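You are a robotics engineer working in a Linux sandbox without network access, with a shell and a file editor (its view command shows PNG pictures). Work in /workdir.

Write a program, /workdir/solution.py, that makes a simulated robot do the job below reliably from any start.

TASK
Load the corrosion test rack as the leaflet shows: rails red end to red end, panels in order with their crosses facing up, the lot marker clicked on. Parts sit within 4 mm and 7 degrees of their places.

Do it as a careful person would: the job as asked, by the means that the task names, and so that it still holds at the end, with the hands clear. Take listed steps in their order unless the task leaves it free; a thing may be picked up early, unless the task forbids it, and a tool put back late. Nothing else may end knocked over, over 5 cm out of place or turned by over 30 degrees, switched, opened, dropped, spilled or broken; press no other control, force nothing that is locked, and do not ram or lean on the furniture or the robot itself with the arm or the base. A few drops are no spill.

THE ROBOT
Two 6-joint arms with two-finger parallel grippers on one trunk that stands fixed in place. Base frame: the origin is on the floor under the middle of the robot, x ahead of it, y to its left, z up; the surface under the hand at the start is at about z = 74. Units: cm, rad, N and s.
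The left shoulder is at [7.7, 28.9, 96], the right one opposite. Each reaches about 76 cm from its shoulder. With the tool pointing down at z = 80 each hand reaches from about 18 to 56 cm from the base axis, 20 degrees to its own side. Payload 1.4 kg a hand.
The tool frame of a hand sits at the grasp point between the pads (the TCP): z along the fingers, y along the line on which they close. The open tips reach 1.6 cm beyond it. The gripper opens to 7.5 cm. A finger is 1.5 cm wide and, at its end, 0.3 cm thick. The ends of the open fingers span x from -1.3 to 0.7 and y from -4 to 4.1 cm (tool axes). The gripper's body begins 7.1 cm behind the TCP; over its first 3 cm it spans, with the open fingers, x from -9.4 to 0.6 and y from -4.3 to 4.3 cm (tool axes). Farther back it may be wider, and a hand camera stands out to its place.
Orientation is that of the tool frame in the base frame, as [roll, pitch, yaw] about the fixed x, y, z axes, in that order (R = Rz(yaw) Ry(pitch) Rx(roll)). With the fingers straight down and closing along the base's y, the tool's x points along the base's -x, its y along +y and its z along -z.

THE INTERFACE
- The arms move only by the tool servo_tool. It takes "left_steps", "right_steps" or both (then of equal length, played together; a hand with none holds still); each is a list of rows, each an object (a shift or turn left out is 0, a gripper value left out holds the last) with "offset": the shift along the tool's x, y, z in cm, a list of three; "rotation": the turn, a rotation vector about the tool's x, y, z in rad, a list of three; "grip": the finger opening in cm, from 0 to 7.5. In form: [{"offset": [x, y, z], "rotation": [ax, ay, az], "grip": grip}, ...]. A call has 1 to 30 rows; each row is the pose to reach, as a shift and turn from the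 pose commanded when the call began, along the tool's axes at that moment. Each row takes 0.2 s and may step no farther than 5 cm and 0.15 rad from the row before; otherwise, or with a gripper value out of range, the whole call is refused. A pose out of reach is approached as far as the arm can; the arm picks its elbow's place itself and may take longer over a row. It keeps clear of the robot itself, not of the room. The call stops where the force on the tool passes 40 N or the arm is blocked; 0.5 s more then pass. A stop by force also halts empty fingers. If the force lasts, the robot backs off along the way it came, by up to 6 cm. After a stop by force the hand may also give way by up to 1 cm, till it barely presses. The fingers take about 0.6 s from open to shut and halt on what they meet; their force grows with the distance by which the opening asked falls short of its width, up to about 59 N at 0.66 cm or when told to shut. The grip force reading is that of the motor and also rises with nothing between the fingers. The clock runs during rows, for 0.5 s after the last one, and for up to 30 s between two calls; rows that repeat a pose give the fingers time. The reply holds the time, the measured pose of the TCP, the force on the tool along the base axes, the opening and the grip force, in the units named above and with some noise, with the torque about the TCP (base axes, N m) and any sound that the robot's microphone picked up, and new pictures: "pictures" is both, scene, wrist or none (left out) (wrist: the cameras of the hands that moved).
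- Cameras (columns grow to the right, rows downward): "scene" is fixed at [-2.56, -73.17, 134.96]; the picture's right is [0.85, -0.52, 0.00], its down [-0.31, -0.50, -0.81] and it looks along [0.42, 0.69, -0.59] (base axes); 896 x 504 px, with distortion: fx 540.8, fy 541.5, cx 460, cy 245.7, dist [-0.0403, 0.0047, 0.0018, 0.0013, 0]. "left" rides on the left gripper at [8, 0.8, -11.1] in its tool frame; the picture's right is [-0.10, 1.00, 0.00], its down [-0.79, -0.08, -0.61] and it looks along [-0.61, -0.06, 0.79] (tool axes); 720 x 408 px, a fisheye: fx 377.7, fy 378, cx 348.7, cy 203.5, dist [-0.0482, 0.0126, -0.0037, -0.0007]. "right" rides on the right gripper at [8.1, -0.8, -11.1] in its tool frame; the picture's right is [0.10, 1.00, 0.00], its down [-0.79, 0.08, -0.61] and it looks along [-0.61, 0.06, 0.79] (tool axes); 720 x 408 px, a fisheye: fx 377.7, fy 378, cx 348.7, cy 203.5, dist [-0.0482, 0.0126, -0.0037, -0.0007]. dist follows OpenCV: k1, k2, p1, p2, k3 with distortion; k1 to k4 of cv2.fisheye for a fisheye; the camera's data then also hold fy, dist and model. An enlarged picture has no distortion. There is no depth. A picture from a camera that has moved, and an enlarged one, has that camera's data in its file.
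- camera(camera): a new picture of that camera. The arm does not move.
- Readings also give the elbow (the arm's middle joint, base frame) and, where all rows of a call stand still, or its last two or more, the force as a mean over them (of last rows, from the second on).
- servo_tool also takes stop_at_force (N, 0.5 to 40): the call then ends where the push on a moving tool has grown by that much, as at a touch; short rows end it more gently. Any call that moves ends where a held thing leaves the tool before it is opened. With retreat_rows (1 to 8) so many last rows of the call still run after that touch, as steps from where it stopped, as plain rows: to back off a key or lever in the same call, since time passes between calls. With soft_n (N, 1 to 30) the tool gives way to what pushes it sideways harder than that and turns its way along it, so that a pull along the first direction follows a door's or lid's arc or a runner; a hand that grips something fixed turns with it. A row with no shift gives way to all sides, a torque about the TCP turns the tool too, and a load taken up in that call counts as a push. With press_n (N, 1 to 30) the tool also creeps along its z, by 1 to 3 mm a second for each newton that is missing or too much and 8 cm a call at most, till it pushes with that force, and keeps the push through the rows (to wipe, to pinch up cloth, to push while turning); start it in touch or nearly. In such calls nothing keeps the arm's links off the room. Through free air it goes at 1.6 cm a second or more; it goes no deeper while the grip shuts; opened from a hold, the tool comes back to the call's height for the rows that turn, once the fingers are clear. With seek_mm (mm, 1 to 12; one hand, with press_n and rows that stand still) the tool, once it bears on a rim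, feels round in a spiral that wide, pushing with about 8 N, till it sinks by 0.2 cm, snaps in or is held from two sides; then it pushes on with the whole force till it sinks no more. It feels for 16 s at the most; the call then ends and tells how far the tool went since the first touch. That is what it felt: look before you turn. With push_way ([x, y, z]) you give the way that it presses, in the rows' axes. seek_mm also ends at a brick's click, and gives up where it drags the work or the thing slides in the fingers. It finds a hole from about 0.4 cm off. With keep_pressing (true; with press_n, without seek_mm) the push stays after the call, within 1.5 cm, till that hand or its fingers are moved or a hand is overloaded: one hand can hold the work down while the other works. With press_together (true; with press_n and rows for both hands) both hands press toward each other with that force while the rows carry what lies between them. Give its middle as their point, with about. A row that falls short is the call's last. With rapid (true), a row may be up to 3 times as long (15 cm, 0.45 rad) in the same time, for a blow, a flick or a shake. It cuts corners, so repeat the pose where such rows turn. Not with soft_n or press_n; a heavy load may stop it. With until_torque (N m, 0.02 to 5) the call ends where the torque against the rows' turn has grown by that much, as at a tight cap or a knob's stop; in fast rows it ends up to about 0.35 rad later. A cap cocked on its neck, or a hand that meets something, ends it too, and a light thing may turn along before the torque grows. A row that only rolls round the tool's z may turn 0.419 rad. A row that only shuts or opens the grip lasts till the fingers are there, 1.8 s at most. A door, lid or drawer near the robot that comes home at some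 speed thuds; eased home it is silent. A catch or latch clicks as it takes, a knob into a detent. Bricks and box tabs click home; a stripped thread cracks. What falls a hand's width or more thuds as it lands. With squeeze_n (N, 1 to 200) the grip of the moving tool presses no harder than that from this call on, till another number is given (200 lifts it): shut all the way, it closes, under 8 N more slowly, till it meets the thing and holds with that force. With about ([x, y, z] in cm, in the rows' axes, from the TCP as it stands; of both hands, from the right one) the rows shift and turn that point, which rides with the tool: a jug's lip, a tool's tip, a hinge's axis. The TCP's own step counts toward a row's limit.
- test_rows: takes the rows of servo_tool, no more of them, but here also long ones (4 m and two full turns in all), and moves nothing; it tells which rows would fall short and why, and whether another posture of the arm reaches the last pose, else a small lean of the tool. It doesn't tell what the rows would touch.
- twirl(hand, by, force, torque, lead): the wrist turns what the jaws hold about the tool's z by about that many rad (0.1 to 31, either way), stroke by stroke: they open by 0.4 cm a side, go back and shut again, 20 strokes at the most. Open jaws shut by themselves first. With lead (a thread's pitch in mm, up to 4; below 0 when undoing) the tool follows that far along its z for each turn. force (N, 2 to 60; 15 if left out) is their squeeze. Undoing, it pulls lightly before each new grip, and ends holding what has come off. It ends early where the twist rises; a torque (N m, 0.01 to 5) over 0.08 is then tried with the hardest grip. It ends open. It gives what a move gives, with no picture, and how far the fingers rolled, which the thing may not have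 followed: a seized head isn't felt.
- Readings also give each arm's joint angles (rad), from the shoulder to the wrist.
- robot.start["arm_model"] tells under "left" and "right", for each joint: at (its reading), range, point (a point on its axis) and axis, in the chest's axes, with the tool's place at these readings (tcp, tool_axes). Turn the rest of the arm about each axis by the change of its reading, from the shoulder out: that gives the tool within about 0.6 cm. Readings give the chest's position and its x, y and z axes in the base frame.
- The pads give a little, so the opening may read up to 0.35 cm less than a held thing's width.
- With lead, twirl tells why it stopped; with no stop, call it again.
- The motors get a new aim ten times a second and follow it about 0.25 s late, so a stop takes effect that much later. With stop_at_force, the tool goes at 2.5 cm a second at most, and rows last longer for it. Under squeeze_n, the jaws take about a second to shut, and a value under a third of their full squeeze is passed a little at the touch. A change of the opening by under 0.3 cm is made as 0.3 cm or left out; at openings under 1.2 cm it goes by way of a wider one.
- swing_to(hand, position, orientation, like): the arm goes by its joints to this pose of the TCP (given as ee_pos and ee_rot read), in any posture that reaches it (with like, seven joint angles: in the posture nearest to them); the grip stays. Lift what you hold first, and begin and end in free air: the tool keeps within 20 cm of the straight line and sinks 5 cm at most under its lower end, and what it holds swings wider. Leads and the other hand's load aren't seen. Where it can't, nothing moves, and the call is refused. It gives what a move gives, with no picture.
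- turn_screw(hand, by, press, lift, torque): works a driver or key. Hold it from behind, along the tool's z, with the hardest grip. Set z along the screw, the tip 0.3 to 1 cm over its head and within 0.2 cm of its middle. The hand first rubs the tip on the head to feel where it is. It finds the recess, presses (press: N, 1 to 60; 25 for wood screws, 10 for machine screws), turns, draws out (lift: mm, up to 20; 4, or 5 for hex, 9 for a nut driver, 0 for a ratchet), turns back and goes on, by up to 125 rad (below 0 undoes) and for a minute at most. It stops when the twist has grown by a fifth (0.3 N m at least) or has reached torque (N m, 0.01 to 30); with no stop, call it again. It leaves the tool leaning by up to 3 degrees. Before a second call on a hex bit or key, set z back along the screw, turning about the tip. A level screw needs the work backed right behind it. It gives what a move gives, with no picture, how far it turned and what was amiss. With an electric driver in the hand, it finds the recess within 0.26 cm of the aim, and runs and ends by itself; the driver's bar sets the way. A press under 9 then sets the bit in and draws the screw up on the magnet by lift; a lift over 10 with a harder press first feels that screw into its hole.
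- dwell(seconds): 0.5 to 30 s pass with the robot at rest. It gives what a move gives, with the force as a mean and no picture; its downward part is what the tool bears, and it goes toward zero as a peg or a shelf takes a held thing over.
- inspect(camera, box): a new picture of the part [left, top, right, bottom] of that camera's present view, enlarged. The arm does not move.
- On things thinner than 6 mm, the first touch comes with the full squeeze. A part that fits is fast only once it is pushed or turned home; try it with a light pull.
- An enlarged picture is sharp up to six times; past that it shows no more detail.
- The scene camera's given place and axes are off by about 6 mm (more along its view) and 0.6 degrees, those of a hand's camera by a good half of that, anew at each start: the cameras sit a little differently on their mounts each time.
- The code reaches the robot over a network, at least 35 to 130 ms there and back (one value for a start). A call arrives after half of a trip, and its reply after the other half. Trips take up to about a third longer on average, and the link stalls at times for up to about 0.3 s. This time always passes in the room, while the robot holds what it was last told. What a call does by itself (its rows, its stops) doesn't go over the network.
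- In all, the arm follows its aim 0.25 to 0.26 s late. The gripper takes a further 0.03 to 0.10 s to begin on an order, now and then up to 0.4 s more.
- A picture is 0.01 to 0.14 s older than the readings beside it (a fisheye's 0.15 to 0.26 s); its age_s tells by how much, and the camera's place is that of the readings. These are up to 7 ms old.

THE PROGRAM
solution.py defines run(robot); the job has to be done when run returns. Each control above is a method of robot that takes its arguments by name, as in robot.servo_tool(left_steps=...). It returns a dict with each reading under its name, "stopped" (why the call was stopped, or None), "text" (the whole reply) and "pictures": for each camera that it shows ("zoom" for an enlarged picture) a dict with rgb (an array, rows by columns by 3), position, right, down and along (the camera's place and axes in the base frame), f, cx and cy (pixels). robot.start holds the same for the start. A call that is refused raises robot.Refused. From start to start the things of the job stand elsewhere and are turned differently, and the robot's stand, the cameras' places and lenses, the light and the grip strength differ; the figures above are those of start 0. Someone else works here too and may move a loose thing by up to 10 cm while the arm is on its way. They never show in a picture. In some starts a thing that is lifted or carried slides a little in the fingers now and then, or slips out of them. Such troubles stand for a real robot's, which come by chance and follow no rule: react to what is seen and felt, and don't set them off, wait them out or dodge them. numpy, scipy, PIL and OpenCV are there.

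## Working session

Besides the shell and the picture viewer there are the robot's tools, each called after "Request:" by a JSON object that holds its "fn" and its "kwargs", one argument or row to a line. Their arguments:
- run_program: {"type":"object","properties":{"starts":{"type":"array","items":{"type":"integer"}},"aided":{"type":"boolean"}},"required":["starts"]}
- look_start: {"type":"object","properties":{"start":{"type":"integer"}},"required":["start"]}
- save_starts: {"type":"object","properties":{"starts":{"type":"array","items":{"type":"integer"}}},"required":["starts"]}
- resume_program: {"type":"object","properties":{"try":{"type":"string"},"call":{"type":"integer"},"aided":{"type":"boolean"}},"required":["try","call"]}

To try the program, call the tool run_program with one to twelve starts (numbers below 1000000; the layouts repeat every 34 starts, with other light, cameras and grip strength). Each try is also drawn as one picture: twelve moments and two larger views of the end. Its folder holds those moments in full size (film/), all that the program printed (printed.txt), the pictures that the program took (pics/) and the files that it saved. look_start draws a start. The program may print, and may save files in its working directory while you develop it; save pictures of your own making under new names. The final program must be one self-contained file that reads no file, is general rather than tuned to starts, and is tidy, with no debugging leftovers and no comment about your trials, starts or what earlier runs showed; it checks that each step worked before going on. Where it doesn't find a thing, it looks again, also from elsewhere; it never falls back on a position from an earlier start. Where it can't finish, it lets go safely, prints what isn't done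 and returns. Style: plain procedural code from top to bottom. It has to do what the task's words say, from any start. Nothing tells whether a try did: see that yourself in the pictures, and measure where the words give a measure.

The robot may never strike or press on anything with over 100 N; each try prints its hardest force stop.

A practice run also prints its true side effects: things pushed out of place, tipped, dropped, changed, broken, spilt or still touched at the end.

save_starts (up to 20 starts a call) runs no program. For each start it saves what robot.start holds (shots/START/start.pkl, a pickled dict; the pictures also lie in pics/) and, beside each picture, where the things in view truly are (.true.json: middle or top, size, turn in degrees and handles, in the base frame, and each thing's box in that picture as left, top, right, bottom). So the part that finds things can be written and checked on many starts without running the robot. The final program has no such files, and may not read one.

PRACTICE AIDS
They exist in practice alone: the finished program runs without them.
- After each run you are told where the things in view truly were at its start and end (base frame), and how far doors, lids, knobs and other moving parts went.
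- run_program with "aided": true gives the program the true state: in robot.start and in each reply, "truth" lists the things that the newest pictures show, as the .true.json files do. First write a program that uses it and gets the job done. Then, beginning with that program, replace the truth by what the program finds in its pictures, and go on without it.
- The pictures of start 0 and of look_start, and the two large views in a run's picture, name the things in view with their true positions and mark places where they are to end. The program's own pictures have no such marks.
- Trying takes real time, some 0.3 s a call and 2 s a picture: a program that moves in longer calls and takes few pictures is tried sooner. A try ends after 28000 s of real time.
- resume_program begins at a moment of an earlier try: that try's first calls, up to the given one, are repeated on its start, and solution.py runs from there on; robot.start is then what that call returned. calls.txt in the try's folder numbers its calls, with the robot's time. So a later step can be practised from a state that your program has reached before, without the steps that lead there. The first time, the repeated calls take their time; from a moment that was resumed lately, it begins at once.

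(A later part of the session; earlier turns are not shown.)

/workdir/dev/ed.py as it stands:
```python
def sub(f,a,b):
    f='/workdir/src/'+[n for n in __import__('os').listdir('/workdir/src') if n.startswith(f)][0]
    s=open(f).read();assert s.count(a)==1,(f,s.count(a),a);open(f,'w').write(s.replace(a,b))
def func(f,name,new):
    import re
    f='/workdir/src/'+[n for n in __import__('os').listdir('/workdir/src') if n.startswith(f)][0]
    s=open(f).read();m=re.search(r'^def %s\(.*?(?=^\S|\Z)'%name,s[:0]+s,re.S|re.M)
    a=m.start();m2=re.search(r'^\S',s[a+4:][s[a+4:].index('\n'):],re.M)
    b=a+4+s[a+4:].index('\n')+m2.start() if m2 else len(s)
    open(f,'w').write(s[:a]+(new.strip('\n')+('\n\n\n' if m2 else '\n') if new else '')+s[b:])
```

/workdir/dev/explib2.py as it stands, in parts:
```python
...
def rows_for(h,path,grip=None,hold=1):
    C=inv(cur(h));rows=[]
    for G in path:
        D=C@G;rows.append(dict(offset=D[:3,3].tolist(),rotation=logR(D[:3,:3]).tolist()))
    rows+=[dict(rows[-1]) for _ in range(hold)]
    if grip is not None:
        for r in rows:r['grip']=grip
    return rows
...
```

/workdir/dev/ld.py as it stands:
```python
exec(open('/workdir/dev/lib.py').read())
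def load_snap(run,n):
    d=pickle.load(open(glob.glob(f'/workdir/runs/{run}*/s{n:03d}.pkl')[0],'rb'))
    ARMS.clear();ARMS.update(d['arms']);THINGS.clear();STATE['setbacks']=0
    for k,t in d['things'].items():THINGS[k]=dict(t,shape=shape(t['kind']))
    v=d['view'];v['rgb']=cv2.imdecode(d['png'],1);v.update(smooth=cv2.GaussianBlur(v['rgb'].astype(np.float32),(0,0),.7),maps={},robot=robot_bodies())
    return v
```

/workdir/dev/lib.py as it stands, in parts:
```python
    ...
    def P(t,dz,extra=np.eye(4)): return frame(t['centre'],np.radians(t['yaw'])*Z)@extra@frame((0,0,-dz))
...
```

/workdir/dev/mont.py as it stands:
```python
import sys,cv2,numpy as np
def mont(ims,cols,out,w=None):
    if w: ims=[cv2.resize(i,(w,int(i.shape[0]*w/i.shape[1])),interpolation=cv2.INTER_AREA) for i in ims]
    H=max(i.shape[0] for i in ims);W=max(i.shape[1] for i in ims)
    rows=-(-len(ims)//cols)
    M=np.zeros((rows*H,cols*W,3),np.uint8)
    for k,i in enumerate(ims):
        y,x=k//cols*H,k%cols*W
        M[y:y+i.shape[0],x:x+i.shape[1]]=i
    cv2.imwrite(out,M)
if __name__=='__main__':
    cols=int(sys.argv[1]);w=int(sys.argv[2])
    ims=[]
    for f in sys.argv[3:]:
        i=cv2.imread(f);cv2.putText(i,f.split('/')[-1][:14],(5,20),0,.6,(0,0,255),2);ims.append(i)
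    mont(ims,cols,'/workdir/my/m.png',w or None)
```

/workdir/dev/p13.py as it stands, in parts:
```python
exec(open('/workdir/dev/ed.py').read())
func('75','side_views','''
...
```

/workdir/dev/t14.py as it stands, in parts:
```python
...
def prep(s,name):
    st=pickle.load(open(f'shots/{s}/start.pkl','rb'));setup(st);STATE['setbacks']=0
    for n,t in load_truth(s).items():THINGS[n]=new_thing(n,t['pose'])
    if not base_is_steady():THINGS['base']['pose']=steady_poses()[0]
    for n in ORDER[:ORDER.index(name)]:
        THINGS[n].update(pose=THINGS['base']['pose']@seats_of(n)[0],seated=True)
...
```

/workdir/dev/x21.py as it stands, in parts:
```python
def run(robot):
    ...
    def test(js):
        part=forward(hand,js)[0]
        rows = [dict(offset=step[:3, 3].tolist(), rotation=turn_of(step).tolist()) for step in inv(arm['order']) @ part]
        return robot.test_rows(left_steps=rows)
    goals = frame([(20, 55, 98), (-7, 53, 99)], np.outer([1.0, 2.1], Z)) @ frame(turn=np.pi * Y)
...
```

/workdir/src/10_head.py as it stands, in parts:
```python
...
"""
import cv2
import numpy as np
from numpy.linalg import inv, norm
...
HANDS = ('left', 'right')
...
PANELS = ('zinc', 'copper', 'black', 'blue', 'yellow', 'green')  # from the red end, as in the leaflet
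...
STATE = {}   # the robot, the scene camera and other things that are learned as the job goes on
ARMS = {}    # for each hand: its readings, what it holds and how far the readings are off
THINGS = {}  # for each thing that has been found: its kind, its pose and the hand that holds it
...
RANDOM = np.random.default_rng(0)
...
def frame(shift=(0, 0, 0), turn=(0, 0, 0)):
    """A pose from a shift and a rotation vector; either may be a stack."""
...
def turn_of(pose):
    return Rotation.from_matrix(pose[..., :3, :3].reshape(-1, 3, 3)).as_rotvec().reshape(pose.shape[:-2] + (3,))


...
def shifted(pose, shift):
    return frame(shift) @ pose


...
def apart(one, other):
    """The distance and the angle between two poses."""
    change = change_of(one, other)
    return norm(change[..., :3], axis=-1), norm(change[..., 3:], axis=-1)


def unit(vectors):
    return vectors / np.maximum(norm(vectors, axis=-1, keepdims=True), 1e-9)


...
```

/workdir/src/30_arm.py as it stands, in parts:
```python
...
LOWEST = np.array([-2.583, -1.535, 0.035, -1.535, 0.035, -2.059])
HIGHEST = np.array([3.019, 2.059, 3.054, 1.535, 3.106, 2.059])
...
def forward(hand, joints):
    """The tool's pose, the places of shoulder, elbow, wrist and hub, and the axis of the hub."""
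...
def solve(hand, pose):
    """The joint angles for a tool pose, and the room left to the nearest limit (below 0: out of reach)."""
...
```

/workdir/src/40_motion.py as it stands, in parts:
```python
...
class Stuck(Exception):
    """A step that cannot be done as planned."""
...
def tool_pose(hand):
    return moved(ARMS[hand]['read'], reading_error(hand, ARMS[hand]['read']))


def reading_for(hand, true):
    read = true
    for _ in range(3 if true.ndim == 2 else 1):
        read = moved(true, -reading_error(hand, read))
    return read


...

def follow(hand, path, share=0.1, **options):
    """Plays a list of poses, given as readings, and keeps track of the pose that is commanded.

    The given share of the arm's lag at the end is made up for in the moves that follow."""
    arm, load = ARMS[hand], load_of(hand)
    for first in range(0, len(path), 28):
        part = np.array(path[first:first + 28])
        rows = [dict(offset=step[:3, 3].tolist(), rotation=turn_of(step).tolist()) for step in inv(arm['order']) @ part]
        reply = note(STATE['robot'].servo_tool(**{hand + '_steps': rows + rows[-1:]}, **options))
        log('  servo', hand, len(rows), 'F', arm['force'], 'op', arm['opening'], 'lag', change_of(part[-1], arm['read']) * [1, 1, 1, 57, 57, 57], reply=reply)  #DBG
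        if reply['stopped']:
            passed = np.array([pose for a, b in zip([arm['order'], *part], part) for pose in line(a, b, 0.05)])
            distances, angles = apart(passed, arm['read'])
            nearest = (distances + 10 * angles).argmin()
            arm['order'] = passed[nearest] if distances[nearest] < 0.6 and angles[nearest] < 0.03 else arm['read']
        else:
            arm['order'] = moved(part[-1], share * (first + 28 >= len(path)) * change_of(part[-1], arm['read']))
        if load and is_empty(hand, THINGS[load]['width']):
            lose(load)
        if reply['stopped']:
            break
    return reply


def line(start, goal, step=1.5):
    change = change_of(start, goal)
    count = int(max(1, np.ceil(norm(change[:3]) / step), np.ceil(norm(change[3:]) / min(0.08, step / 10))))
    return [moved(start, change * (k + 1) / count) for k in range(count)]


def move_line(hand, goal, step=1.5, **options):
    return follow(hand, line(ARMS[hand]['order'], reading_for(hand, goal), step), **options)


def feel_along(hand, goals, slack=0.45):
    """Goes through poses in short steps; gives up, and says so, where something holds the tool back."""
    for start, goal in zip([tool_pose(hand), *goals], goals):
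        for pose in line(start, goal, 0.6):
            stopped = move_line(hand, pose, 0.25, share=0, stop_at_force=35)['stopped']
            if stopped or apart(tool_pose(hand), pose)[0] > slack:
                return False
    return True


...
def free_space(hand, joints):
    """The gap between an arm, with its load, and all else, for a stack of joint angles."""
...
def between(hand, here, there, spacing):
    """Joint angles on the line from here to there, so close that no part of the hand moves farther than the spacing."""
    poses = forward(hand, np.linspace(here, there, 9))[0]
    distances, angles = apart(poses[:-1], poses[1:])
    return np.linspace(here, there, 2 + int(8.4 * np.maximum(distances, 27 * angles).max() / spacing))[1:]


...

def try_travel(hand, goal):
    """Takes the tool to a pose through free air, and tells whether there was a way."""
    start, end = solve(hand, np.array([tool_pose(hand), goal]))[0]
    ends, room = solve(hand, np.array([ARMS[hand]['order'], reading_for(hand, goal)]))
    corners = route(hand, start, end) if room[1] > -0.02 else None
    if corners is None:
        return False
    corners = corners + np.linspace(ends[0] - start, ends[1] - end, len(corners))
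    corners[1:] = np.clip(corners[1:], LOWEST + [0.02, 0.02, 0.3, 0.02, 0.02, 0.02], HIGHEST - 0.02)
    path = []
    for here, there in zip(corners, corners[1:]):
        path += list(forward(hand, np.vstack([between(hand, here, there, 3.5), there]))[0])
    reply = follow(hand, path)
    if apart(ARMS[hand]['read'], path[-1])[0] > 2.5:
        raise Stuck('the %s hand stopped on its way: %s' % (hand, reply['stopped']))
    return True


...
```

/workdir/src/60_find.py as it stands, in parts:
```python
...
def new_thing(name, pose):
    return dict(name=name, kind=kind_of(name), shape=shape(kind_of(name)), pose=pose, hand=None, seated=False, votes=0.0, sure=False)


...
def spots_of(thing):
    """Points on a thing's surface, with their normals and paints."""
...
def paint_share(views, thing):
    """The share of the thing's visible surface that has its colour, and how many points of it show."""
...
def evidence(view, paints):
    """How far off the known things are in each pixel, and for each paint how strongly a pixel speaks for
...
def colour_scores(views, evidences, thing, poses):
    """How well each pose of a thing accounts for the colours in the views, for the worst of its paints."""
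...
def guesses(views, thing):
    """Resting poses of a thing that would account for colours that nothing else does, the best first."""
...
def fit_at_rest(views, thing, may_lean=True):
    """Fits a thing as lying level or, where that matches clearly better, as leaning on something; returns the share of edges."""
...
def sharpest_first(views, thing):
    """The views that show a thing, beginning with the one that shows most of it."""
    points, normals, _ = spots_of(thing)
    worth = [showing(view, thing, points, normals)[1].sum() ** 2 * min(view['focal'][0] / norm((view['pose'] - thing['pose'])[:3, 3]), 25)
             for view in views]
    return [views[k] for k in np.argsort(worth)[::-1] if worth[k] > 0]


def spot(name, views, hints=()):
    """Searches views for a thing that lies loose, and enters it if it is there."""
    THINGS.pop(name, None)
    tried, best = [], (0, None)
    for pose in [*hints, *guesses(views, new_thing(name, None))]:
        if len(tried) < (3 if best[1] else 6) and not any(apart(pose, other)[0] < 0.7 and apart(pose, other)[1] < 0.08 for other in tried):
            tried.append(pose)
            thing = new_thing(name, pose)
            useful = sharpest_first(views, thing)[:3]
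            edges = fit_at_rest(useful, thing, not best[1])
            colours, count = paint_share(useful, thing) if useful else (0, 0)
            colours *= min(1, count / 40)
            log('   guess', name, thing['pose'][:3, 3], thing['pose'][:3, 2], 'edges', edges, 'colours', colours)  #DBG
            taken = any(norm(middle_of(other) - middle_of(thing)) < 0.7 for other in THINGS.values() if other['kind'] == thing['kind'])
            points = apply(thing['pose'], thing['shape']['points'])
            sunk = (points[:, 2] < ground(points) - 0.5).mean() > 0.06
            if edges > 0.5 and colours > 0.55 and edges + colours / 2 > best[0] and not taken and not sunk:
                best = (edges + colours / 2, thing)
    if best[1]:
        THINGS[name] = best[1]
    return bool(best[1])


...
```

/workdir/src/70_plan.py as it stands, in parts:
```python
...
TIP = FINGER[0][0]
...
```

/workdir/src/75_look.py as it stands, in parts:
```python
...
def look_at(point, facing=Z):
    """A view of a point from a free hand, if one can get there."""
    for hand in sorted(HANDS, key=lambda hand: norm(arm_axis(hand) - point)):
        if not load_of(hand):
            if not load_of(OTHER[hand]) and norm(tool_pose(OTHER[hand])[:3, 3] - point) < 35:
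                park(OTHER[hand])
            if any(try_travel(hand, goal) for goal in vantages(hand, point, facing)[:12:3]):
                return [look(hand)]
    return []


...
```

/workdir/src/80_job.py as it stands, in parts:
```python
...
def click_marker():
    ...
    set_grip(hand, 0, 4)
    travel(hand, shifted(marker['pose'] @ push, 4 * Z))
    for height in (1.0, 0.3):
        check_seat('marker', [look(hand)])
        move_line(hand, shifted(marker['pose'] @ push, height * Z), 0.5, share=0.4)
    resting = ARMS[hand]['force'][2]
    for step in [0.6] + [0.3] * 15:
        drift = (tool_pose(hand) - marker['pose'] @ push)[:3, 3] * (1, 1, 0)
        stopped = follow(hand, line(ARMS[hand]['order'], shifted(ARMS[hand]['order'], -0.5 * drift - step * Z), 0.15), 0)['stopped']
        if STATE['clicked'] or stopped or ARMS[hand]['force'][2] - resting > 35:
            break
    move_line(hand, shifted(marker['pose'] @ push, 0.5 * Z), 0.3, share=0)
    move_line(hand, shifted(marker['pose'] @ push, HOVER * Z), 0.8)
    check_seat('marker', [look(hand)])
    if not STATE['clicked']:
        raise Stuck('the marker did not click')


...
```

View /workdir/my/m.png

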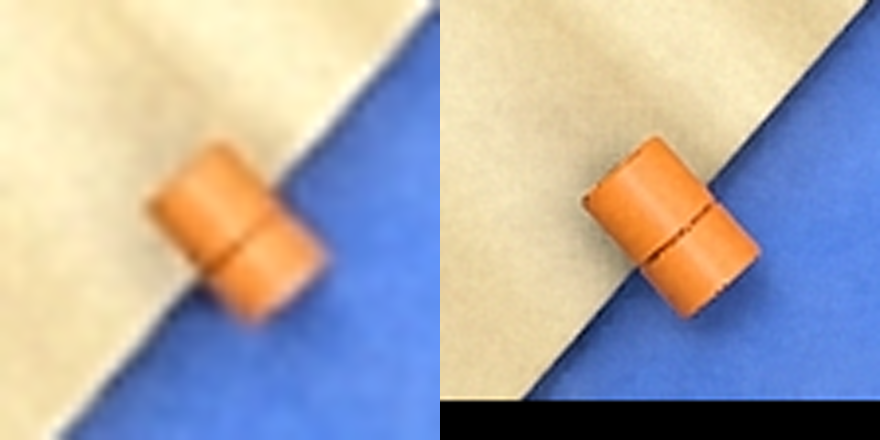

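```bash
cd /workdir; cat dev/ed.py; cat > dev/x23.py <<'EOF'
exec(open('/workdir/dev/ld.py').read())
V=[load_snap('023_start85',n) for n in (1,2,3,4)]
load_snap('023_start85',5); THINGS.pop('marker')
np.set_printoptions(precision=2,suppress=True)
def log(*a,**k): print(*[round(float(x),2) if isinstance(x,(float,np.floating)) else x for x in a])
t=new_thing('marker',None)
G=guesses(V,t)
ev=[evidence(v,{'orange'}|set(spots_of(t)[2])) for v in V]
print(set(spots_of(t)[2]))
for g in G:
    th=new_thing('marker',g); e=fit_at_rest(sharpest_first(V,th)[:3],th,False)
    print(g[:3,3],g[:3,2],colour_scores(V,ev,t,g[None]),'->',th['pose'][:3,3],th['pose'][:3,2],round(e,2),paint_share(V,th))
EOF
python3 dev/x23.py
```

```text
def sub(f,a,b):
    f='/workdir/src/'+[n for n in __import__('os').listdir('/workdir/src') if n.startswith(f)][0]
    s=open(f).read();assert s.count(a)==1,(f,s.count(a),a);open(f,'w').write(s.replace(a,b))
def func(f,name,new):
    import re
    f='/workdir/src/'+[n for n in __import__('os').listdir('/workdir/src') if n.startswith(f)][0]
    s=open(f).read();m=re.search(r'^def %s\(.*?(?=^\S|\Z)'%name,s[:0]+s,re.S|re.M)
    a=m.start();m2=re.search(r'^\S',s[a+4:][s[a+4:].index('\n'):],re.M)
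    b=a+4+s[a+4:].index('\n')+m2.start() if m2 else len(s)
    open(f,'w').write(s[:a]+(new.strip('\n')+('\n\n\n' if m2 else '\n') if new else '')+s[b:])
{np.str_('orange')}
[ 28.82 -43.72  76.5 ] [0. 0. 1.] [0.87] -> [ 28.18 -44.4   76.5 ] [-0. -0.  1.] 0.51 (np.float64(0.5752688172043011), 186)
[ 28.85 -43.74  76.5 ] [0. 0. 1.] [0.87] -> [ 28.17 -44.4   76.5 ] [-0. -0.  1.] 0.51 (np.float64(0.5645161290322581), 186)
[ 29.07 -44.23  75.3 ] [0. 0. 1.] [0.86] -> [ 28.53 -44.44  75.3 ] [-0. -0.  1.] 0.52 (np.float64(0.6927710843373494), 166)
[ 29.03 -44.22  75.3 ] [0. 0. 1.] [0.86] -> [ 28.51 -44.47  75.3 ] [-0. -0.  1.] 0.5 (np.float64(0.5824175824175825), 182)
[ 28.59 -43.9   76.1 ] [-0.05 -1.    0.  ] [0.8] -> [ 28.59 -43.93  76.1 ] [-0.08 -1.   -0.  ] 0.71 (np.float64(0.9216867469879518), 166)
[ 28.56 -43.89  76.1 ] [-0.1  -0.99  0.  ] [0.78] -> [ 28.59 -43.93  76.1 ] [-0.08 -1.    0.  ] 0.7 (np.float64(0.9216867469879518), 166)
[ 29.14 -44.23  74.9 ] [ 0.31 -0.95  0.  ] [0.75] -> [ 28.91 -43.96  74.9 ] [-0.06 -1.   -0.  ] 0.62 (np.float64(0.9444444444444444), 162)
[ 28.71 -44.29  74.9 ] [-0.31 -0.95  0.  ] [0.74] -> [ 28.93 -43.98  74.9 ] [-0.11 -0.99  0.  ] 0.64 (np.float64(0.9382716049382716), 162)
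```

```bash
cd /workdir; cat > dev/p14.py <<'EOF'
exec(open('/workdir/dev/ed.py').read())
sub('60','len(tried) < (3 if best[1] else 6)','len(tried) < (3 if best[0] > 1.1 else 8)')
sub('40','''def follow(hand, path, share=0.1, **options):''','''def rows_for(hand, poses):
    """The rows that lead through poses; their rotation vectors run on smoothly past half a turn."""
    steps = inv(ARMS[hand]['order']) @ poses
    turns = turn_of(steps)
    for before, turn in zip(turns, turns[1:]):
        if norm(turn - before) > np.pi:
            turn -= 2 * np.pi * unit(turn)
    return [dict(offset=step[:3, 3].tolist(), rotation=turn.tolist()) for step, turn in zip(steps, turns)]


def follow(hand, path, share=0.1, **options):''')
sub('40','''        rows = [dict(offset=step[:3, 3].tolist(), rotation=turn_of(step).tolist()) for step in inv(arm['order']) @ part]
''','''        rows = rows_for(hand, part)
''')
sub('40','''        if reply['stopped']:
            passed =''','''        stopped = reply['stopped'] or 'out of reach' in reply['text'] and apart(arm['read'], part[-1])[0] > 1.5
        if stopped:
            passed =''')
sub('40','''        if reply['stopped']:
            break
    return reply
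''','''        if stopped:
            return False
    return True
''')
sub('40','''    """Plays a list of poses, given as readings, and keeps track of the pose that is commanded.
''','''    """Plays a list of poses, given as readings, keeps track of the pose that is commanded, and tells whether it got through.
''')
sub('40','''            stopped = move_line(hand, pose, 0.25, share=0, stop_at_force=35)['stopped']
            if stopped or apart''','''            if not move_line(hand, pose, 0.25, share=0, stop_at_force=35) or apart''')
sub('80','''        stopped = follow(hand, line(ARMS[hand]['order'], shifted(ARMS[hand]['order'], -0.5 * drift - step * Z), 0.15), 0)['stopped']
        if STATE['clicked'] or stopped or ARMS''','''        free = follow(hand, line(ARMS[hand]['order'], shifted(ARMS[hand]['order'], -0.5 * drift - step * Z), 0.15), 0)
        if STATE['clicked'] or not free or ARMS''')
func('40','route','''
def routes(hand, start, goal):
    """Clear ways from start to goal, as joint angles to pass through, the plainest first. Where need be they rise at both ends."""
    ends = np.array([start, goal])
    end_gaps, end_poses = free_space(hand, ends), forward(hand, ends)[0]
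    if end_gaps[1] < -0.5:
        return

    def clear(joints, margin):
        distances = norm(forward(hand, joints)[0][..., None, :3, 3] - end_poses[:, :3, 3], axis=-1)
        return (free_space(hand, joints) >= np.minimum((end_gaps - 0.25 + 0.1 * distances).min(-1), margin)).all(-1)

    if clear(between(hand, start, goal, 1.2), 3.5):
        yield ends
    for noise, margin in ((0.03, 3.5), (0.15, 3.5), (0.3, 3.5), (0.15, 2), (0.3, 2), (0.5, 2), (0.5, 2), (0.7, 2), (0.3, 1.2), (0.5, 1.2)):
        lifts = RANDOM.uniform(0, 10, (40, 2, 1)) * (Z + RANDOM.normal(size=(40, 2, 3)) * noise)
        lifted, room = solve(hand, shifted(end_poses, lifts))
        lifted = np.where(room[..., None] > 0.03, lifted, ends)
        vias = lifted[:, :1] + np.diff(lifted, axis=1) * np.sort(RANDOM.uniform(0, 1, (40, 2, 1)), 1)
        vias += noise * ((RANDOM.normal(size=(40, 1, 6)) + 0.4 * RANDOM.normal(size=(40, 2, 6))) * [0.5, 1, 1, 1, 0.7, 0.7] - [0, 0.7, 0, 0, 0, 0])
        vias = np.clip(vias, LOWEST + [0.1, 0.1, 0.4, 0.1, 0.3, 0.1], HIGHEST - 0.1)
        ways = np.concatenate([np.tile(start, (40, 1, 1)), lifted[:, :1], vias, lifted[:, 1:], np.tile(goal, (40, 1, 1))], 1)
        ways = ways[clear(np.linspace(ways[:, :-1], ways[:, 1:], 5, False, axis=2).reshape(40, -1, 6), margin)]
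        for way in ways[np.argsort(norm(np.diff(ways, axis=1), axis=-1).sum(1))][:8]:
            if clear(np.vstack([between(hand, here, there, 1.2) for here, there in zip(way, way[1:])]), margin):
                yield way


def meets_robot(hand, path):
    """Asks the robot whether a path would run into its body or its other arm."""
    some = path[np.unique(np.linspace(0, len(path) - 1, 30).round().astype(int))]
    text = STATE['robot'].test_rows(**{hand + '_steps': rows_for(hand, some)})['text']
    if 'every row' not in text: log('  test', hand, len(path), text)  #DBG
    return 'would meet' in text
''')
func('40','try_travel','''
def try_travel(hand, goal):
    """Takes the tool to a pose through free air, and tells whether there was a way."""
    start, end = solve(hand, np.array([tool_pose(hand), goal]))[0]
    ends, room = solve(hand, np.array([ARMS[hand]['order'], reading_for(hand, goal)]))
    for corners in routes(hand, start, end) if room[1] > -0.02 else ():
        corners = corners + np.linspace(ends[0] - start, ends[1] - end, len(corners))
        corners[1:] = np.clip(corners[1:], LOWEST + [0.02, 0.02, 0.3, 0.02, 0.02, 0.02], HIGHEST - 0.02)
        path = forward(hand, np.vstack([between(hand, here, there, 3.5) for here, there in zip(corners, corners[1:])]))[0]
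        if not meets_robot(hand, path):
            follow(hand, path)
            if apart(ARMS[hand]['read'], path[-1])[0] > 2.5:
                raise Stuck('the %s hand was stopped on its way' % hand)
            return True
    return False
''')
EOF
python3 dev/p14.py; grep -n "move_line\|follow(\|carry_to(" src/*.py | grep -v "^\S*\s*\(move_line\|follow\|carry_to\)" | cut -c1-170; cat dev/t14.py; cat dev/t10.py; grep -n "route(" -r dev/*.py | head -3
```

```text
src/40_motion.py:143:    return follow(hand, line(ARMS[hand]['order'], reading_for(hand, goal), step), **options)
src/40_motion.py:150:            if not move_line(hand, pose, 0.25, share=0, stop_at_force=35) or apart(tool_pose(hand), pose)[0] > slack:
src/80_job.py:15:    return move_line(THINGS[name]['hand'], pose @ inv(THINGS[name]['hold']), step, **options)
src/80_job.py:195:        free = follow(hand, line(ARMS[hand]['order'], shifted(ARMS[hand]['order'], -0.5 * drift - step * Z), 0.15), 0)
exec(open('/workdir/dev/lib.py').read())
def prep(s,name):
    st=pickle.load(open(f'shots/{s}/start.pkl','rb'));setup(st);STATE['setbacks']=0
    for n,t in load_truth(s).items():THINGS[n]=new_thing(n,t['pose'])
    if not base_is_steady():THINGS['base']['pose']=steady_poses()[0]
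    for n in ORDER[:ORDER.index(name)]:
        THINGS[n].update(pose=THINGS['base']['pose']@seats_of(n)[0],seated=True)
def ev(hand,name,tools,opening,way=Z):
    path=shifted(tools[:,None],way*np.array([[0],[2.5],[HOVER]]))
    j,room=solve(hand,path);room=room.min(-1);gaps=np.full(len(room),-9.)
    ok=room>-0.05
    if ok.any():gaps[ok]=in_parts(lambda p:arm_gaps(hand,p,hand_balls(opening),obstacles([name])).min(-1),j[ok])
    return room,gaps
def sample_tools(point,N,depth,closing=None,maxtilt=1.5):
    w=unit(RANDOM.normal(size=(N*3,3)));w=w[w[:,2]<-np.cos(maxtilt)][:N]
    y=unit(np.cross(w,Z)*RANDOM.choice([-1,1],(len(w),1))+0.5*np.cross(w,RANDOM.normal(size=(len(w),3))))
    T=frame(point+(depth-TIP)*w);T[:,:3,:3]=np.stack([np.cross(y,w),y,w],-1);return T
if __name__=='__main__':
  for s in map(int,sys.argv[1:]):
    prep(s,'marker');m=THINGS['marker']['pose'];print('==',s,m[:3,3],'axis',m[:3,2])
    for hand in HANDS:
        T=sample_tools(m[:3,3],30000,.35);room,gaps=ev(hand,'marker',T,3.2)
        ok=(room>.035)&(gaps>.02);print(hand,ok.sum(),'room>0',(room>.035).sum(),'best gap',gaps[room>.035].max() if (room>.035).any() else None,'best room',room.max())
        if ok.any():
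            yaw=np.degrees(np.arcsin(np.abs(T[ok,:3,1]@m[:3,2])));roll=np.degrees(np.arcsin(np.abs(T[ok,2,1])));tilt=np.degrees(np.arccos(-T[ok,2,2]))
            print(np.histogram2d(roll,yaw,[[0,3,8,15,30],[0,5,15,25,40,50,65,75,85,90]])[0].astype(int));print('tilt',np.percentile(tilt,[0,50,100]))
exec(open('/workdir/dev/lib.py').read())
def desc(st,name):
    t=''
    if 'grasp' in st:
        g=st['grasp'];t='%s%d'%({.3:'f',.8:'f',5:'e',3:'t',1.8:'',6.55:'',2.6:'E'}[st['width']],round(np.degrees(np.arccos(-g[2,2]))))
        if 'lean' in st and st['lean'][1,2]:t+='~%d'%abs(np.degrees(st['lean'][1,2]))
    return {'pick':st['hand'][0].upper(),'place':'','rest':'_','hand over':'>'}[st['do']]+t
for s in map(int,sys.argv[1:]):
    t0=time.time();st=pickle.load(open(f'shots/{s}/start.pkl','rb'));setup(st);STATE['setbacks']=0
    for n,t in load_truth(s).items():THINGS[n]=new_thing(n,t['pose'])
    THINGS['marker']['pose']=frame(THINGS['marker']['pose'][:3,3],RANDOM.uniform(0,6.3)*Z)@frame(turn=np.pi/2*Y)
    out=[]
    for name in ('base',)*(not base_is_steady())+RAILS+PANELS+('marker',):
        th=THINGS[name];txt='';goals=steady_poses() if name=='base' else THINGS['base']['pose']@seats_of(name)
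        for k in range(8):
            p=plan(name,goals)
            if p is None:txt+='!!!';th.update(pose=goals[0],hand=None,seated=True);break
            txt+=desc(p,name)
            if k==0:c=p['cost']
            if p['do']=='pick':th.update(hand=p['hand'],hold=inv(p['grasp']),width=p['width']);ARMS[p['hand']]['opening']=p['width']
            elif p['do']=='hand over':th.update(hand=OTHER[p['hand']],hold=inv(p['grasp']),width=p['width']);ARMS[th['hand']]['opening']=p['width']
            else:
                if name=='base':txt+='base%.1f'%apart(th['pose'],p['goal'])[0]
                th.update(hand=None,pose=p['goal'],seated=p['do']=='place' and name!='base')
                if p['do']=='place':break
        out.append(txt)
    print(s,*out,'%.0fs'%(time.time()-t0),flush=True)
dev/p4.py:94:    corners = route(hand, start, end) if room > -0.02 else None
dev/p4.py:100:    corners = route(hand, start, end) if room[1] > -0.02 else None
dev/t11.py:13:    q,room=solve(h,goal);print(h,goal[:3,3],goal[:3,0],goal[:3,2],q,room,free_space(h,q[None]),solve(h,tool_pose(h))[0], route(h,solve(h,tool_pose(h))[0],q) is not None)
```

```bash
cd /workdir; cat > dev/p15.py <<'EOF'
exec(open('/workdir/dev/ed.py').read())
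sub('40',"""reply['stopped'] or 'out of reach' in reply['text'] and apart(arm['read'], part[-1])[0] > 1.5""","""reply['stopped'] or 'out of reach' in reply['text']""")
func('40','meets_robot','''
def can_follow(hand, path):
    """Asks the robot whether it can follow a path, short of the last step."""
    some = path[np.unique(np.linspace(0, max(len(path) - 3, 0), 30).round().astype(int))]
    text = STATE['robot'].test_rows(**{hand + '_steps': rows_for(hand, some)})['text']
    if 'every row' not in text: log('  test', hand, len(path), text)  #DBG
    return 'fall short' not in text
''')
func('40','try_travel','''
def try_travel(hand, goal):
    """Takes the tool to a pose through free air, and tells whether there was a way."""
    start, end = solve(hand, np.array([tool_pose(hand), goal]))[0]
    ends, room = solve(hand, np.array([ARMS[hand]['order'], reading_for(hand, goal)]))
    for corners in islice(routes(hand, start, end), 20 if room[1] > -0.02 else 0):
        corners = corners + np.linspace(ends[0] - start, ends[1] - end, len(corners))
        corners[1:] = np.clip(corners[1:], LOWEST + [0.02, 0.02, 0.3, 0.02, 0.02, 0.02], HIGHEST - 0.02)
        legs = [np.vstack([between(hand, here, there, 3.5), there]) for here, there in zip(corners, corners[1:])]
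        path = forward(hand, np.vstack(legs))[0]
        if can_follow(hand, path):
            follow(hand, path)
            if apart(ARMS[hand]['read'], path[-1])[0] > 2.5:
                raise Stuck('the %s hand was stopped on its way' % hand)
            return True
    return False
''')
sub('10','import cv2\n','from itertools import islice\n\nimport cv2\n')
EOF
python3 dev/p15.py; cat dev/lib.py | head -40; cat src/20_shapes.py | sed -n 1,119p
```

```text
import glob,json,pickle,sys,time,re
sys.path.insert(0,'/workdir/dev')
from mont import mont
for f in sorted(glob.glob('/workdir/src/*.py')): exec(compile(open(f).read(),f,'exec'))
np.set_printoptions(precision=2,suppress=True,linewidth=170)
def truth_list(s):
    T={}
    for c in ['scene','right','left']:
        for t in json.load(open(f'/workdir/shots/{s}/pics/000_{c}.true.json'))['things']: T[(t['name'],tuple(t['centre']))]=t
    return list(T.values())
def truth_things(L):
    W={};rails=list(RAILS)
    def P(t,dz,extra=np.eye(4)): return frame(t['centre'],np.radians(t['yaw'])*Z)@extra@frame((0,0,-dz))
    for t in L:
        n=t['name']
        if 'rack base' in n: W['base']=('base',P(t,2.2,frame(turn=-np.radians(t['tilt'])*X)))
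        elif 'rail' in n: W[rails.pop(0)]=('rail',P(t,1.5,frame(turn=np.radians(t['tilt'])*X)))
        elif 'test panel' in n: W[n.split()[0]]=('panel',P(t,3.7))
        elif 'marker' in n: W['marker']=('marker',P(t,0,frame(turn=-np.radians(t['tilt'])*X)@frame(turn=Z*np.pi/2)))
        elif 'leaflet' in n: W['leaflet']=('leaflet',frame((*t['centre'][:2],74),np.radians(t['yaw']+90)*Z)@frame((-9.65,0,0)))
    if all(p in W for p in PANELS):
        A=np.array([complex(*h) for h in PANEL_HOLDERS]);B=np.array([complex(*W[p][1][:2,3]) for p in PANELS])
        r=((B-B.mean())*np.conj(A-A.mean())).sum();r/=abs(r);c=B.mean()-r*A.mean()
        W['board']=('board',frame((c.real,c.imag,BOARD_Z),np.angle(r)*Z))
        if 'leaflet' not in W: W['leaflet']=('leaflet',W['board'][1]@frame((21,0,-1.2)))
    return {n:dict(kind=k,pose=p,hand=None) for n,(k,p) in W.items()}
def log(*a,**k): pass
def setup(st):
    ARMS.clear();THINGS.clear()
    for h in HANDS: ARMS[h]=dict(normal=np.eye(22),sum=np.zeros(22),model=np.zeros(22),fix=np.eye(4),rest=np.zeros(6))
    note(st)
def load_truth(s):
    W=truth_things(truth_list(s))
    for t in W.values():t['shape']=shape(t['kind'])
    return W
def draw(v,movers=None,col=(0,255,0),scale=1):
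    im=cv2.resize(v['rgb'][:,:,::-1],None,fx=scale,fy=scale,interpolation=cv2.INTER_CUBIC);p=visible_edges(v,movers or list(THINGS.values()))[0]
    for u in (project(v,p)+.5)*scale-.5: cv2.circle(im,(int(u[0]*16+.5),int(u[1]*16+.5)),14,col,-1,cv2.LINE_AA,4)
    return im
def loadpic(f):


# ---------------------------------------------------------------- shapes
# A shape is a list of convex solids, each with its paint. Base and rail have their red end at -x,
# a panel has its cross at +x, and the marker has its hole at -z.

LEAN, SAG = np.radians(20), np.radians(2.3)  # of a slot, and of a panel that rests in it beyond that
SLOTS = -7.381 + 2.897 * np.arange(6)  # along a rail, at its top
SLOT_FLOOR, RACK_FLOOR, RACK_TOP, PEG_X = 1.34, 1.55, 3.4, 11.4
PANEL_HOLDERS = ((3, -27), (10, 19), (10, -19), (3, 27), (-4, -19), (-4, 19))  # on the board
RAIL_HOLDERS = (-7.5, 11.5)
FINGER = ((1.46, -0.67, 0.54, 0.0, 0.29), (-1.24, -2.93, 0.65, 0.06, 0.74), (-5.5, -7.24, 0.6, 0.45, 2.5))


def block(x0, x1, y0, y1, z0, z1):
    return [(x, y, z) for x in (x0, x1) for y in (y0, y1) for z in (z0, z1)]


def lathe(x, y, rings, sides=16):
    return [(x + r * np.cos(a), y + r * np.sin(a), z) for r, z in rings for a in np.arange(sides) * 2 * np.pi / sides]


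def holder_solids(x, y, outer, inner, height):
    walls = [block(x + s * inner[0], x + s * outer[0], y - outer[1], y + outer[1], 0, height) for s in (-1, 1)]
    walls += [block(x - inner[0], x + inner[0], y + s * inner[1], y + s * outer[1], 0, height) for s in (-1, 1)]
    return [(wall, 'white') for wall in walls]


def board_solids():
    solids = [(block(-16, 16, -35, 35, TABLE_Z - BOARD_Z, 0), 'wood')]
    for x, y in PANEL_HOLDERS:
        solids += holder_solids(x, y, (0.703, 3.103), (0.178, 2.56), 1.42)
    for x in RAIL_HOLDERS:
        solids += holder_solids(x, 0, (0.882, 10.48), (0.469, 10.07), 0.72)
    return solids


def base_solids():
    low, top, edge = RACK_FLOOR, RACK_TOP, RACK_TOP - 0.15
    teeth = [[(t * y, z) for t in (-1, 1) for y, z in ((1.063, low), (1.063, edge), (0.92, top))]]
    teeth += [[(t * y, z) for y, z in ((3.275, low), (3.275, top), (2.08, top), (1.937, edge), (1.937, low))]
              for t in (-1, 1)]
    solids = [(block(-12.467, 12.467, -3.275, 3.275, 0.95, low), 'grey'),
              (lathe(PEG_X, 0, ((0.4, top), (0.4, 4.3), (0.3, 4.4))), 'grey')]
    for s, paint in ((-1, 'red'), (1, 'grey')):
        solids.append((block(s * 10.067, s * 12.467, -3.275, 3.275, low, top), paint))
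        solids += [([(s * x, y, z) for x in (9.186, 10.067) for y, z in tooth], paint) for tooth in teeth]
        solids.append((block(-9.186, 9.186, s * 2.778, s * 3.275, low, top), 'grey'))
        solids += [(lathe(s * 11.43, y, ((0.77, 0), (0.77, 0.95)), 12), 'grey') for y in (-2.42, 2.42)]
    return solids


def rail_solids():
    def wall(slot, side):
        return [(slot + (3 - z) * np.tan(LEAN) + side * half, z) for half, z in ((0.2, SLOT_FLOOR), (0.2, 2.84), (0.33, 3))]

    starts = [[(-10, SLOT_FLOOR), (-10, 3)]] + [wall(slot, 1) for slot in SLOTS]
    ends = [wall(slot, -1) for slot in SLOTS] + [[(10, SLOT_FLOOR), (10, 3)]]
    teeth = [[(x, y, z) for x, z in start + end for y in (-0.4, 0.4)] for start, end in zip(starts, ends)]
    return [(teeth[0], 'red')] + [(solid, 'white') for solid in teeth[1:] + [block(-10, 10, -0.4, 0.4, 0, SLOT_FLOOR)]]


def finger_solids(opening):
    solids = []
    for s in (-1, 1):
        cuts = [block(x0, x1, s * (opening / 2 + y0), s * (opening / 2 + y1), z, z)[::2] for z, x0, x1, y0, y1 in FINGER]
        solids += [(cuts[0] + cuts[1], 'dark'), (cuts[1] + cuts[2], 'dark')]
    return solids


def palm_solids(opening):
    roots = [block(-9.4, 0.9, s * (opening / 2 - 0.1), s * (opening / 2 + 2.7), -7.2, -5.4) for s in (-1, 1)]
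    return [(solid, 'dark') for solid in roots + [block(-9.4, 0.6, -5, 5, -10, -6.7)]]


SOLIDS = {
    'board': board_solids,
    'base': base_solids,
    'rail': rail_solids,
    'fingers': finger_solids,
    'palm': palm_solids,
    'panel': lambda: [(block(-0.15, 0.15, -2.5, 2.5, 0, 7.5), 'coat')],
    'marker': lambda: [(lathe(0, 0, ((0.84, -1.3), (0.9, -1.24), (0.9, 1.24), (0.84, 1.3)), 24), 'orange')],
    'leaflet': lambda: [([(x + d, y, z) for x, z in ((0, 0), (14.6, 26.5)) for d in (0, 0.2) for y in (-21, 21)], 'paper')],
    'chest': lambda: [(block(-7.7, 17, -43.5, 43.5, 80, 86), 'dark'), (lathe(-5, 0, ((3, 86), (3, 170)), 8), 'dark')],
    'link': lambda length, radius: [(lathe(0, 0, ((radius, -radius), (radius, length + radius)), 8), 'dark')],
}


def shape(kind, *sizes):
    """The solids of a kind of thing as sets of planes, and points along their edges."""
    def make():
        solids, points, ways = [], [], []
        for corners, paint in SOLIDS[kind](*sizes):
            corners = np.array(corners, float)
            hull = ConvexHull(corners)
            same = np.abs(hull.equations[:, None] - hull.equations).max(-1) < 1e-3
            planes = hull.equations[~np.tril(same, -1).any(1)]
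            middle = corners.mean(0)
            solids.append(dict(planes=planes, paint=paint, middle=middle, radius=norm(corners - middle, axis=1).max()))
            corners = corners[hull.vertices]
            on = (np.abs(corners @ planes[:, :3].T + planes[:, 3]) < 2e-3).astype(int)
            for a, b in corners[np.argwhere(np.triu(on @ on.T >= 2, 1))]:
                length = norm(b - a)
                count = max(1, int(length / (0.22 * max(1, np.sqrt(length / 5)))))
                points += [a + (b - a) * (k + 0.5) / count for k in range(count)]
                ways += [(b - a) / length] * count
        return dict(solids=solids, points=np.array(points), ways=np.array(ways))
    return cached(('shape', kind) + sizes, make)


def seat_pose(name, side=1):
    """Where a part belongs, in the frame of the base."""
    if name in RAILS:
        return frame((0, 1.5 * side, RACK_FLOOR))
    if name in PANELS:
        foot = SLOT_FLOOR + 0.05
        return frame((SLOTS[PANELS.index(name)] + (3 - foot) * np.tan(LEAN), 0, RACK_FLOOR + foot), -LEAN * Y)
    return frame((PEG_X, 0, RACK_TOP + 1.3))
```

Request:
{"fn": "look_start", "kwargs": {
  "start": 24
}}

```text
time: 0.0
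left_ee_pos: [27.29, 19.19, 102.41]
left_ee_rot: [-3.136, -0.002, 3.14]
left_wrist_force: [-0.4, -0.3, -0.6]
left_wrist_torque: [-0.01, -0.01, 0.0]
left_opening: 7.51
left_gripper_force: 0.0
left_joint angles: [0.396, 0.037, 0.0, 1.613, 1.491, 1.566, 0.394]
left_elbow: [8.71, 28.91, 122.38]
right_ee_pos: [27.75, -43.55, 98.13]
right_ee_rot: [-3.135, -0.001, 3.14]
right_wrist_force: [0.4, -0.2, -1.1]
right_wrist_torque: [0.01, -0.02, 0.0]
right_opening: 7.51
right_gripper_force: 0.1
right_joint angles: [-0.475, 0.082, 0.0, 1.735, 1.323, 1.578, -0.473]
right_elbow: [9.7, -31.9, 122.28]
chest position: [-0.0, -0.0, 96.0]
chest axes: [[1.0, 0.0004, 0.0], [-0.0004, 1.0, 0.0], [0.0, 0.0, 1.0]]
pictures: runs/025_start24/pics/000_scene.png, runs/025_start24/pics/000_right.png, runs/025_start24/pics/000_left.png
```

View /workdir/runs/025_start24/pics/000_scene.png

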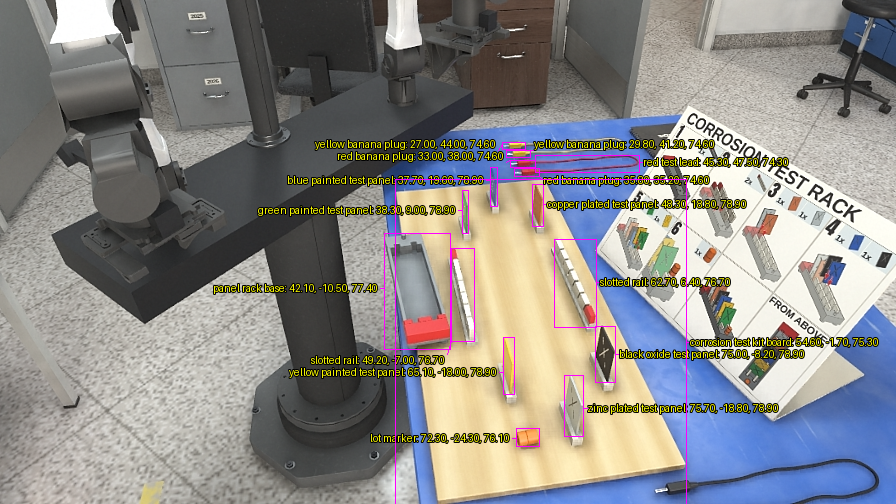

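```bash
cd /workdir; python3 dev/t10.py 24 18; cat > dev/x24.py <<'EOF'
exec(open('/workdir/dev/t14.py').read().split("if __name__")[0])
s=24;name='black'
prep(s,name);P=THINGS[name]['pose'];print(P.round(2))
for n in PANELS+('marker','base','leaflet'):print(n,THINGS[n]['pose'][:3,3],THINGS[n]['pose'][:3,0])
N=60000
for label,skip in (('all',None),('no yellow','yellow')):
  if skip:THINGS.pop(skip)
  for kind in ('face','edge'):
    t=RANDOM.uniform(-np.pi/2,np.pi/2,N);sg=RANDOM.choice([-1,1],N);yaw=RANDOM.uniform(-.4,.4,N);roll=RANDOM.uniform(-.15,.15,N)
    z=RANDOM.uniform(3,7,N);y=RANDOM.uniform(-2,2,N)*(kind=='face');d=RANDOM.uniform(.1,.75,N)
    other=Y if kind=='face' else X;cl=X if kind=='face' else Y
    w=-np.cos(t)[:,None]*Z+np.sin(t)[:,None]*other
    T=frame(np.column_stack([0*z,y,z])+(d-TIP)[:,None]*w);c=sg[:,None]*cl;T[:,:3,:3]=np.stack([np.cross(c,w),c,w],-1)
    piv=frame(np.column_stack([0*z,y,z]))
    T=P@piv@frame(turn=yaw[:,None]*Z)@frame(turn=roll[:,None]*other)@inv(piv)@T
    for hand in HANDS:
        room,gaps=ev(hand,name,T,2.1 if kind=='face' else 6.8)
        ok=(room>.035)&(gaps>.02);print(label,kind,hand,ok.sum(),'reach',(room>.035).sum(),'best gap',gaps[room>.035].max() if (room>.035).any() else None)
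        if ok.any():
            for nm,v in (('tilt',np.degrees(t)),('sign',sg),('yaw',np.degrees(yaw)),('roll',np.degrees(roll)),('z',z),('y',y),('d',d),('room',room),('gap',gaps)):print('   ',nm,np.percentile(v[ok],[0,25,50,75,100]))
EOF
python3 dev/x24.py
```

```text
24 R0base2.5 Rf15~5 Lf15~11 Re70 Lf15>e90_Rf30 !!! Re45 Rf60 Re15 R38~11 7s
18 L15base1.5 Lf0_Lf0 Lf15 Lf60>f45 Lf30_Rf30 Le40 Le15_Rf30 Re45>f120>f30 Le15 LE90~22_L54 5s
[[-0.71  0.71  0.   75.  ]
 [-0.71 -0.71  0.   -8.2 ]
 [ 0.    0.    1.   75.2 ]
 [ 0.    0.    0.    1.  ]]
zinc [ 47.79 -13.3   78.14] [-0.66  0.66  0.34]
copper [ 45.74 -11.25  78.14] [-0.66  0.66  0.34]
black [75.  -8.2 75.2] [-0.71 -0.71  0.  ]
blue [37.7 19.6 75.2] [-0.71 -0.71  0.  ]
yellow [ 65.1 -18.   75.2] [0.71 0.71 0.  ]
green [38.3  9.  75.2] [-0.71 -0.71  0.  ]
marker [ 72.3 -24.3  76.1] [-0.  0. -1.]
base [42.98 -8.5  75.2 ] [-0.71  0.71  0.  ]
leaflet [69.48 13.06 74.  ] [0.71 0.7  0.  ]
all face left 0 reach 15 best gap -3.2178008556365967
all face right 0 reach 24 best gap -2.7993361949920654
all edge left 0 reach 0 best gap None
all edge right 45 reach 2931 best gap 0.8974800109863281
    tilt [-68.12 -65.34 -62.91 -61.67 -58.47]
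    sign [-1. -1. -1. -1. -1.]
    yaw [-22.9  -22.29 -21.51 -20.65 -19.09]
    roll [-8.28 -4.54 -0.98  2.91  8.55]
    z [3.93 5.31 6.18 6.61 6.99]
    y [0. 0. 0. 0. 0.]
    d [0.1  0.22 0.33 0.52 0.75]
    room [0.04 0.08 0.11 0.17 0.27]
    gap [0.03 0.18 0.28 0.62 0.9 ]
no yellow face left 0 reach 10 best gap -3.0321242809295654
no yellow face right 0 reach 20 best gap -2.351452589035034
no yellow edge left 0 reach 0 best gap None
no yellow edge right 89 reach 2851 best gap 2.0816829204559326
    tilt [-70.64 -65.01 -63.3  -61.67 -59.68]
    sign [-1. -1. -1. -1. -1.]
    yaw [-22.83 -21.41 -19.37 -16.47  -3.36]
    roll [-8.24 -3.2  -0.07  3.73  8.08]
    z [3.93 5.69 6.27 6.65 7.  ]
    y [0. 0. 0. 0. 0.]
    d [0.1  0.21 0.4  0.55 0.74]
    room [0.04 0.06 0.09 0.15 0.33]
    gap [0.03 0.24 0.49 0.85 2.08]
```

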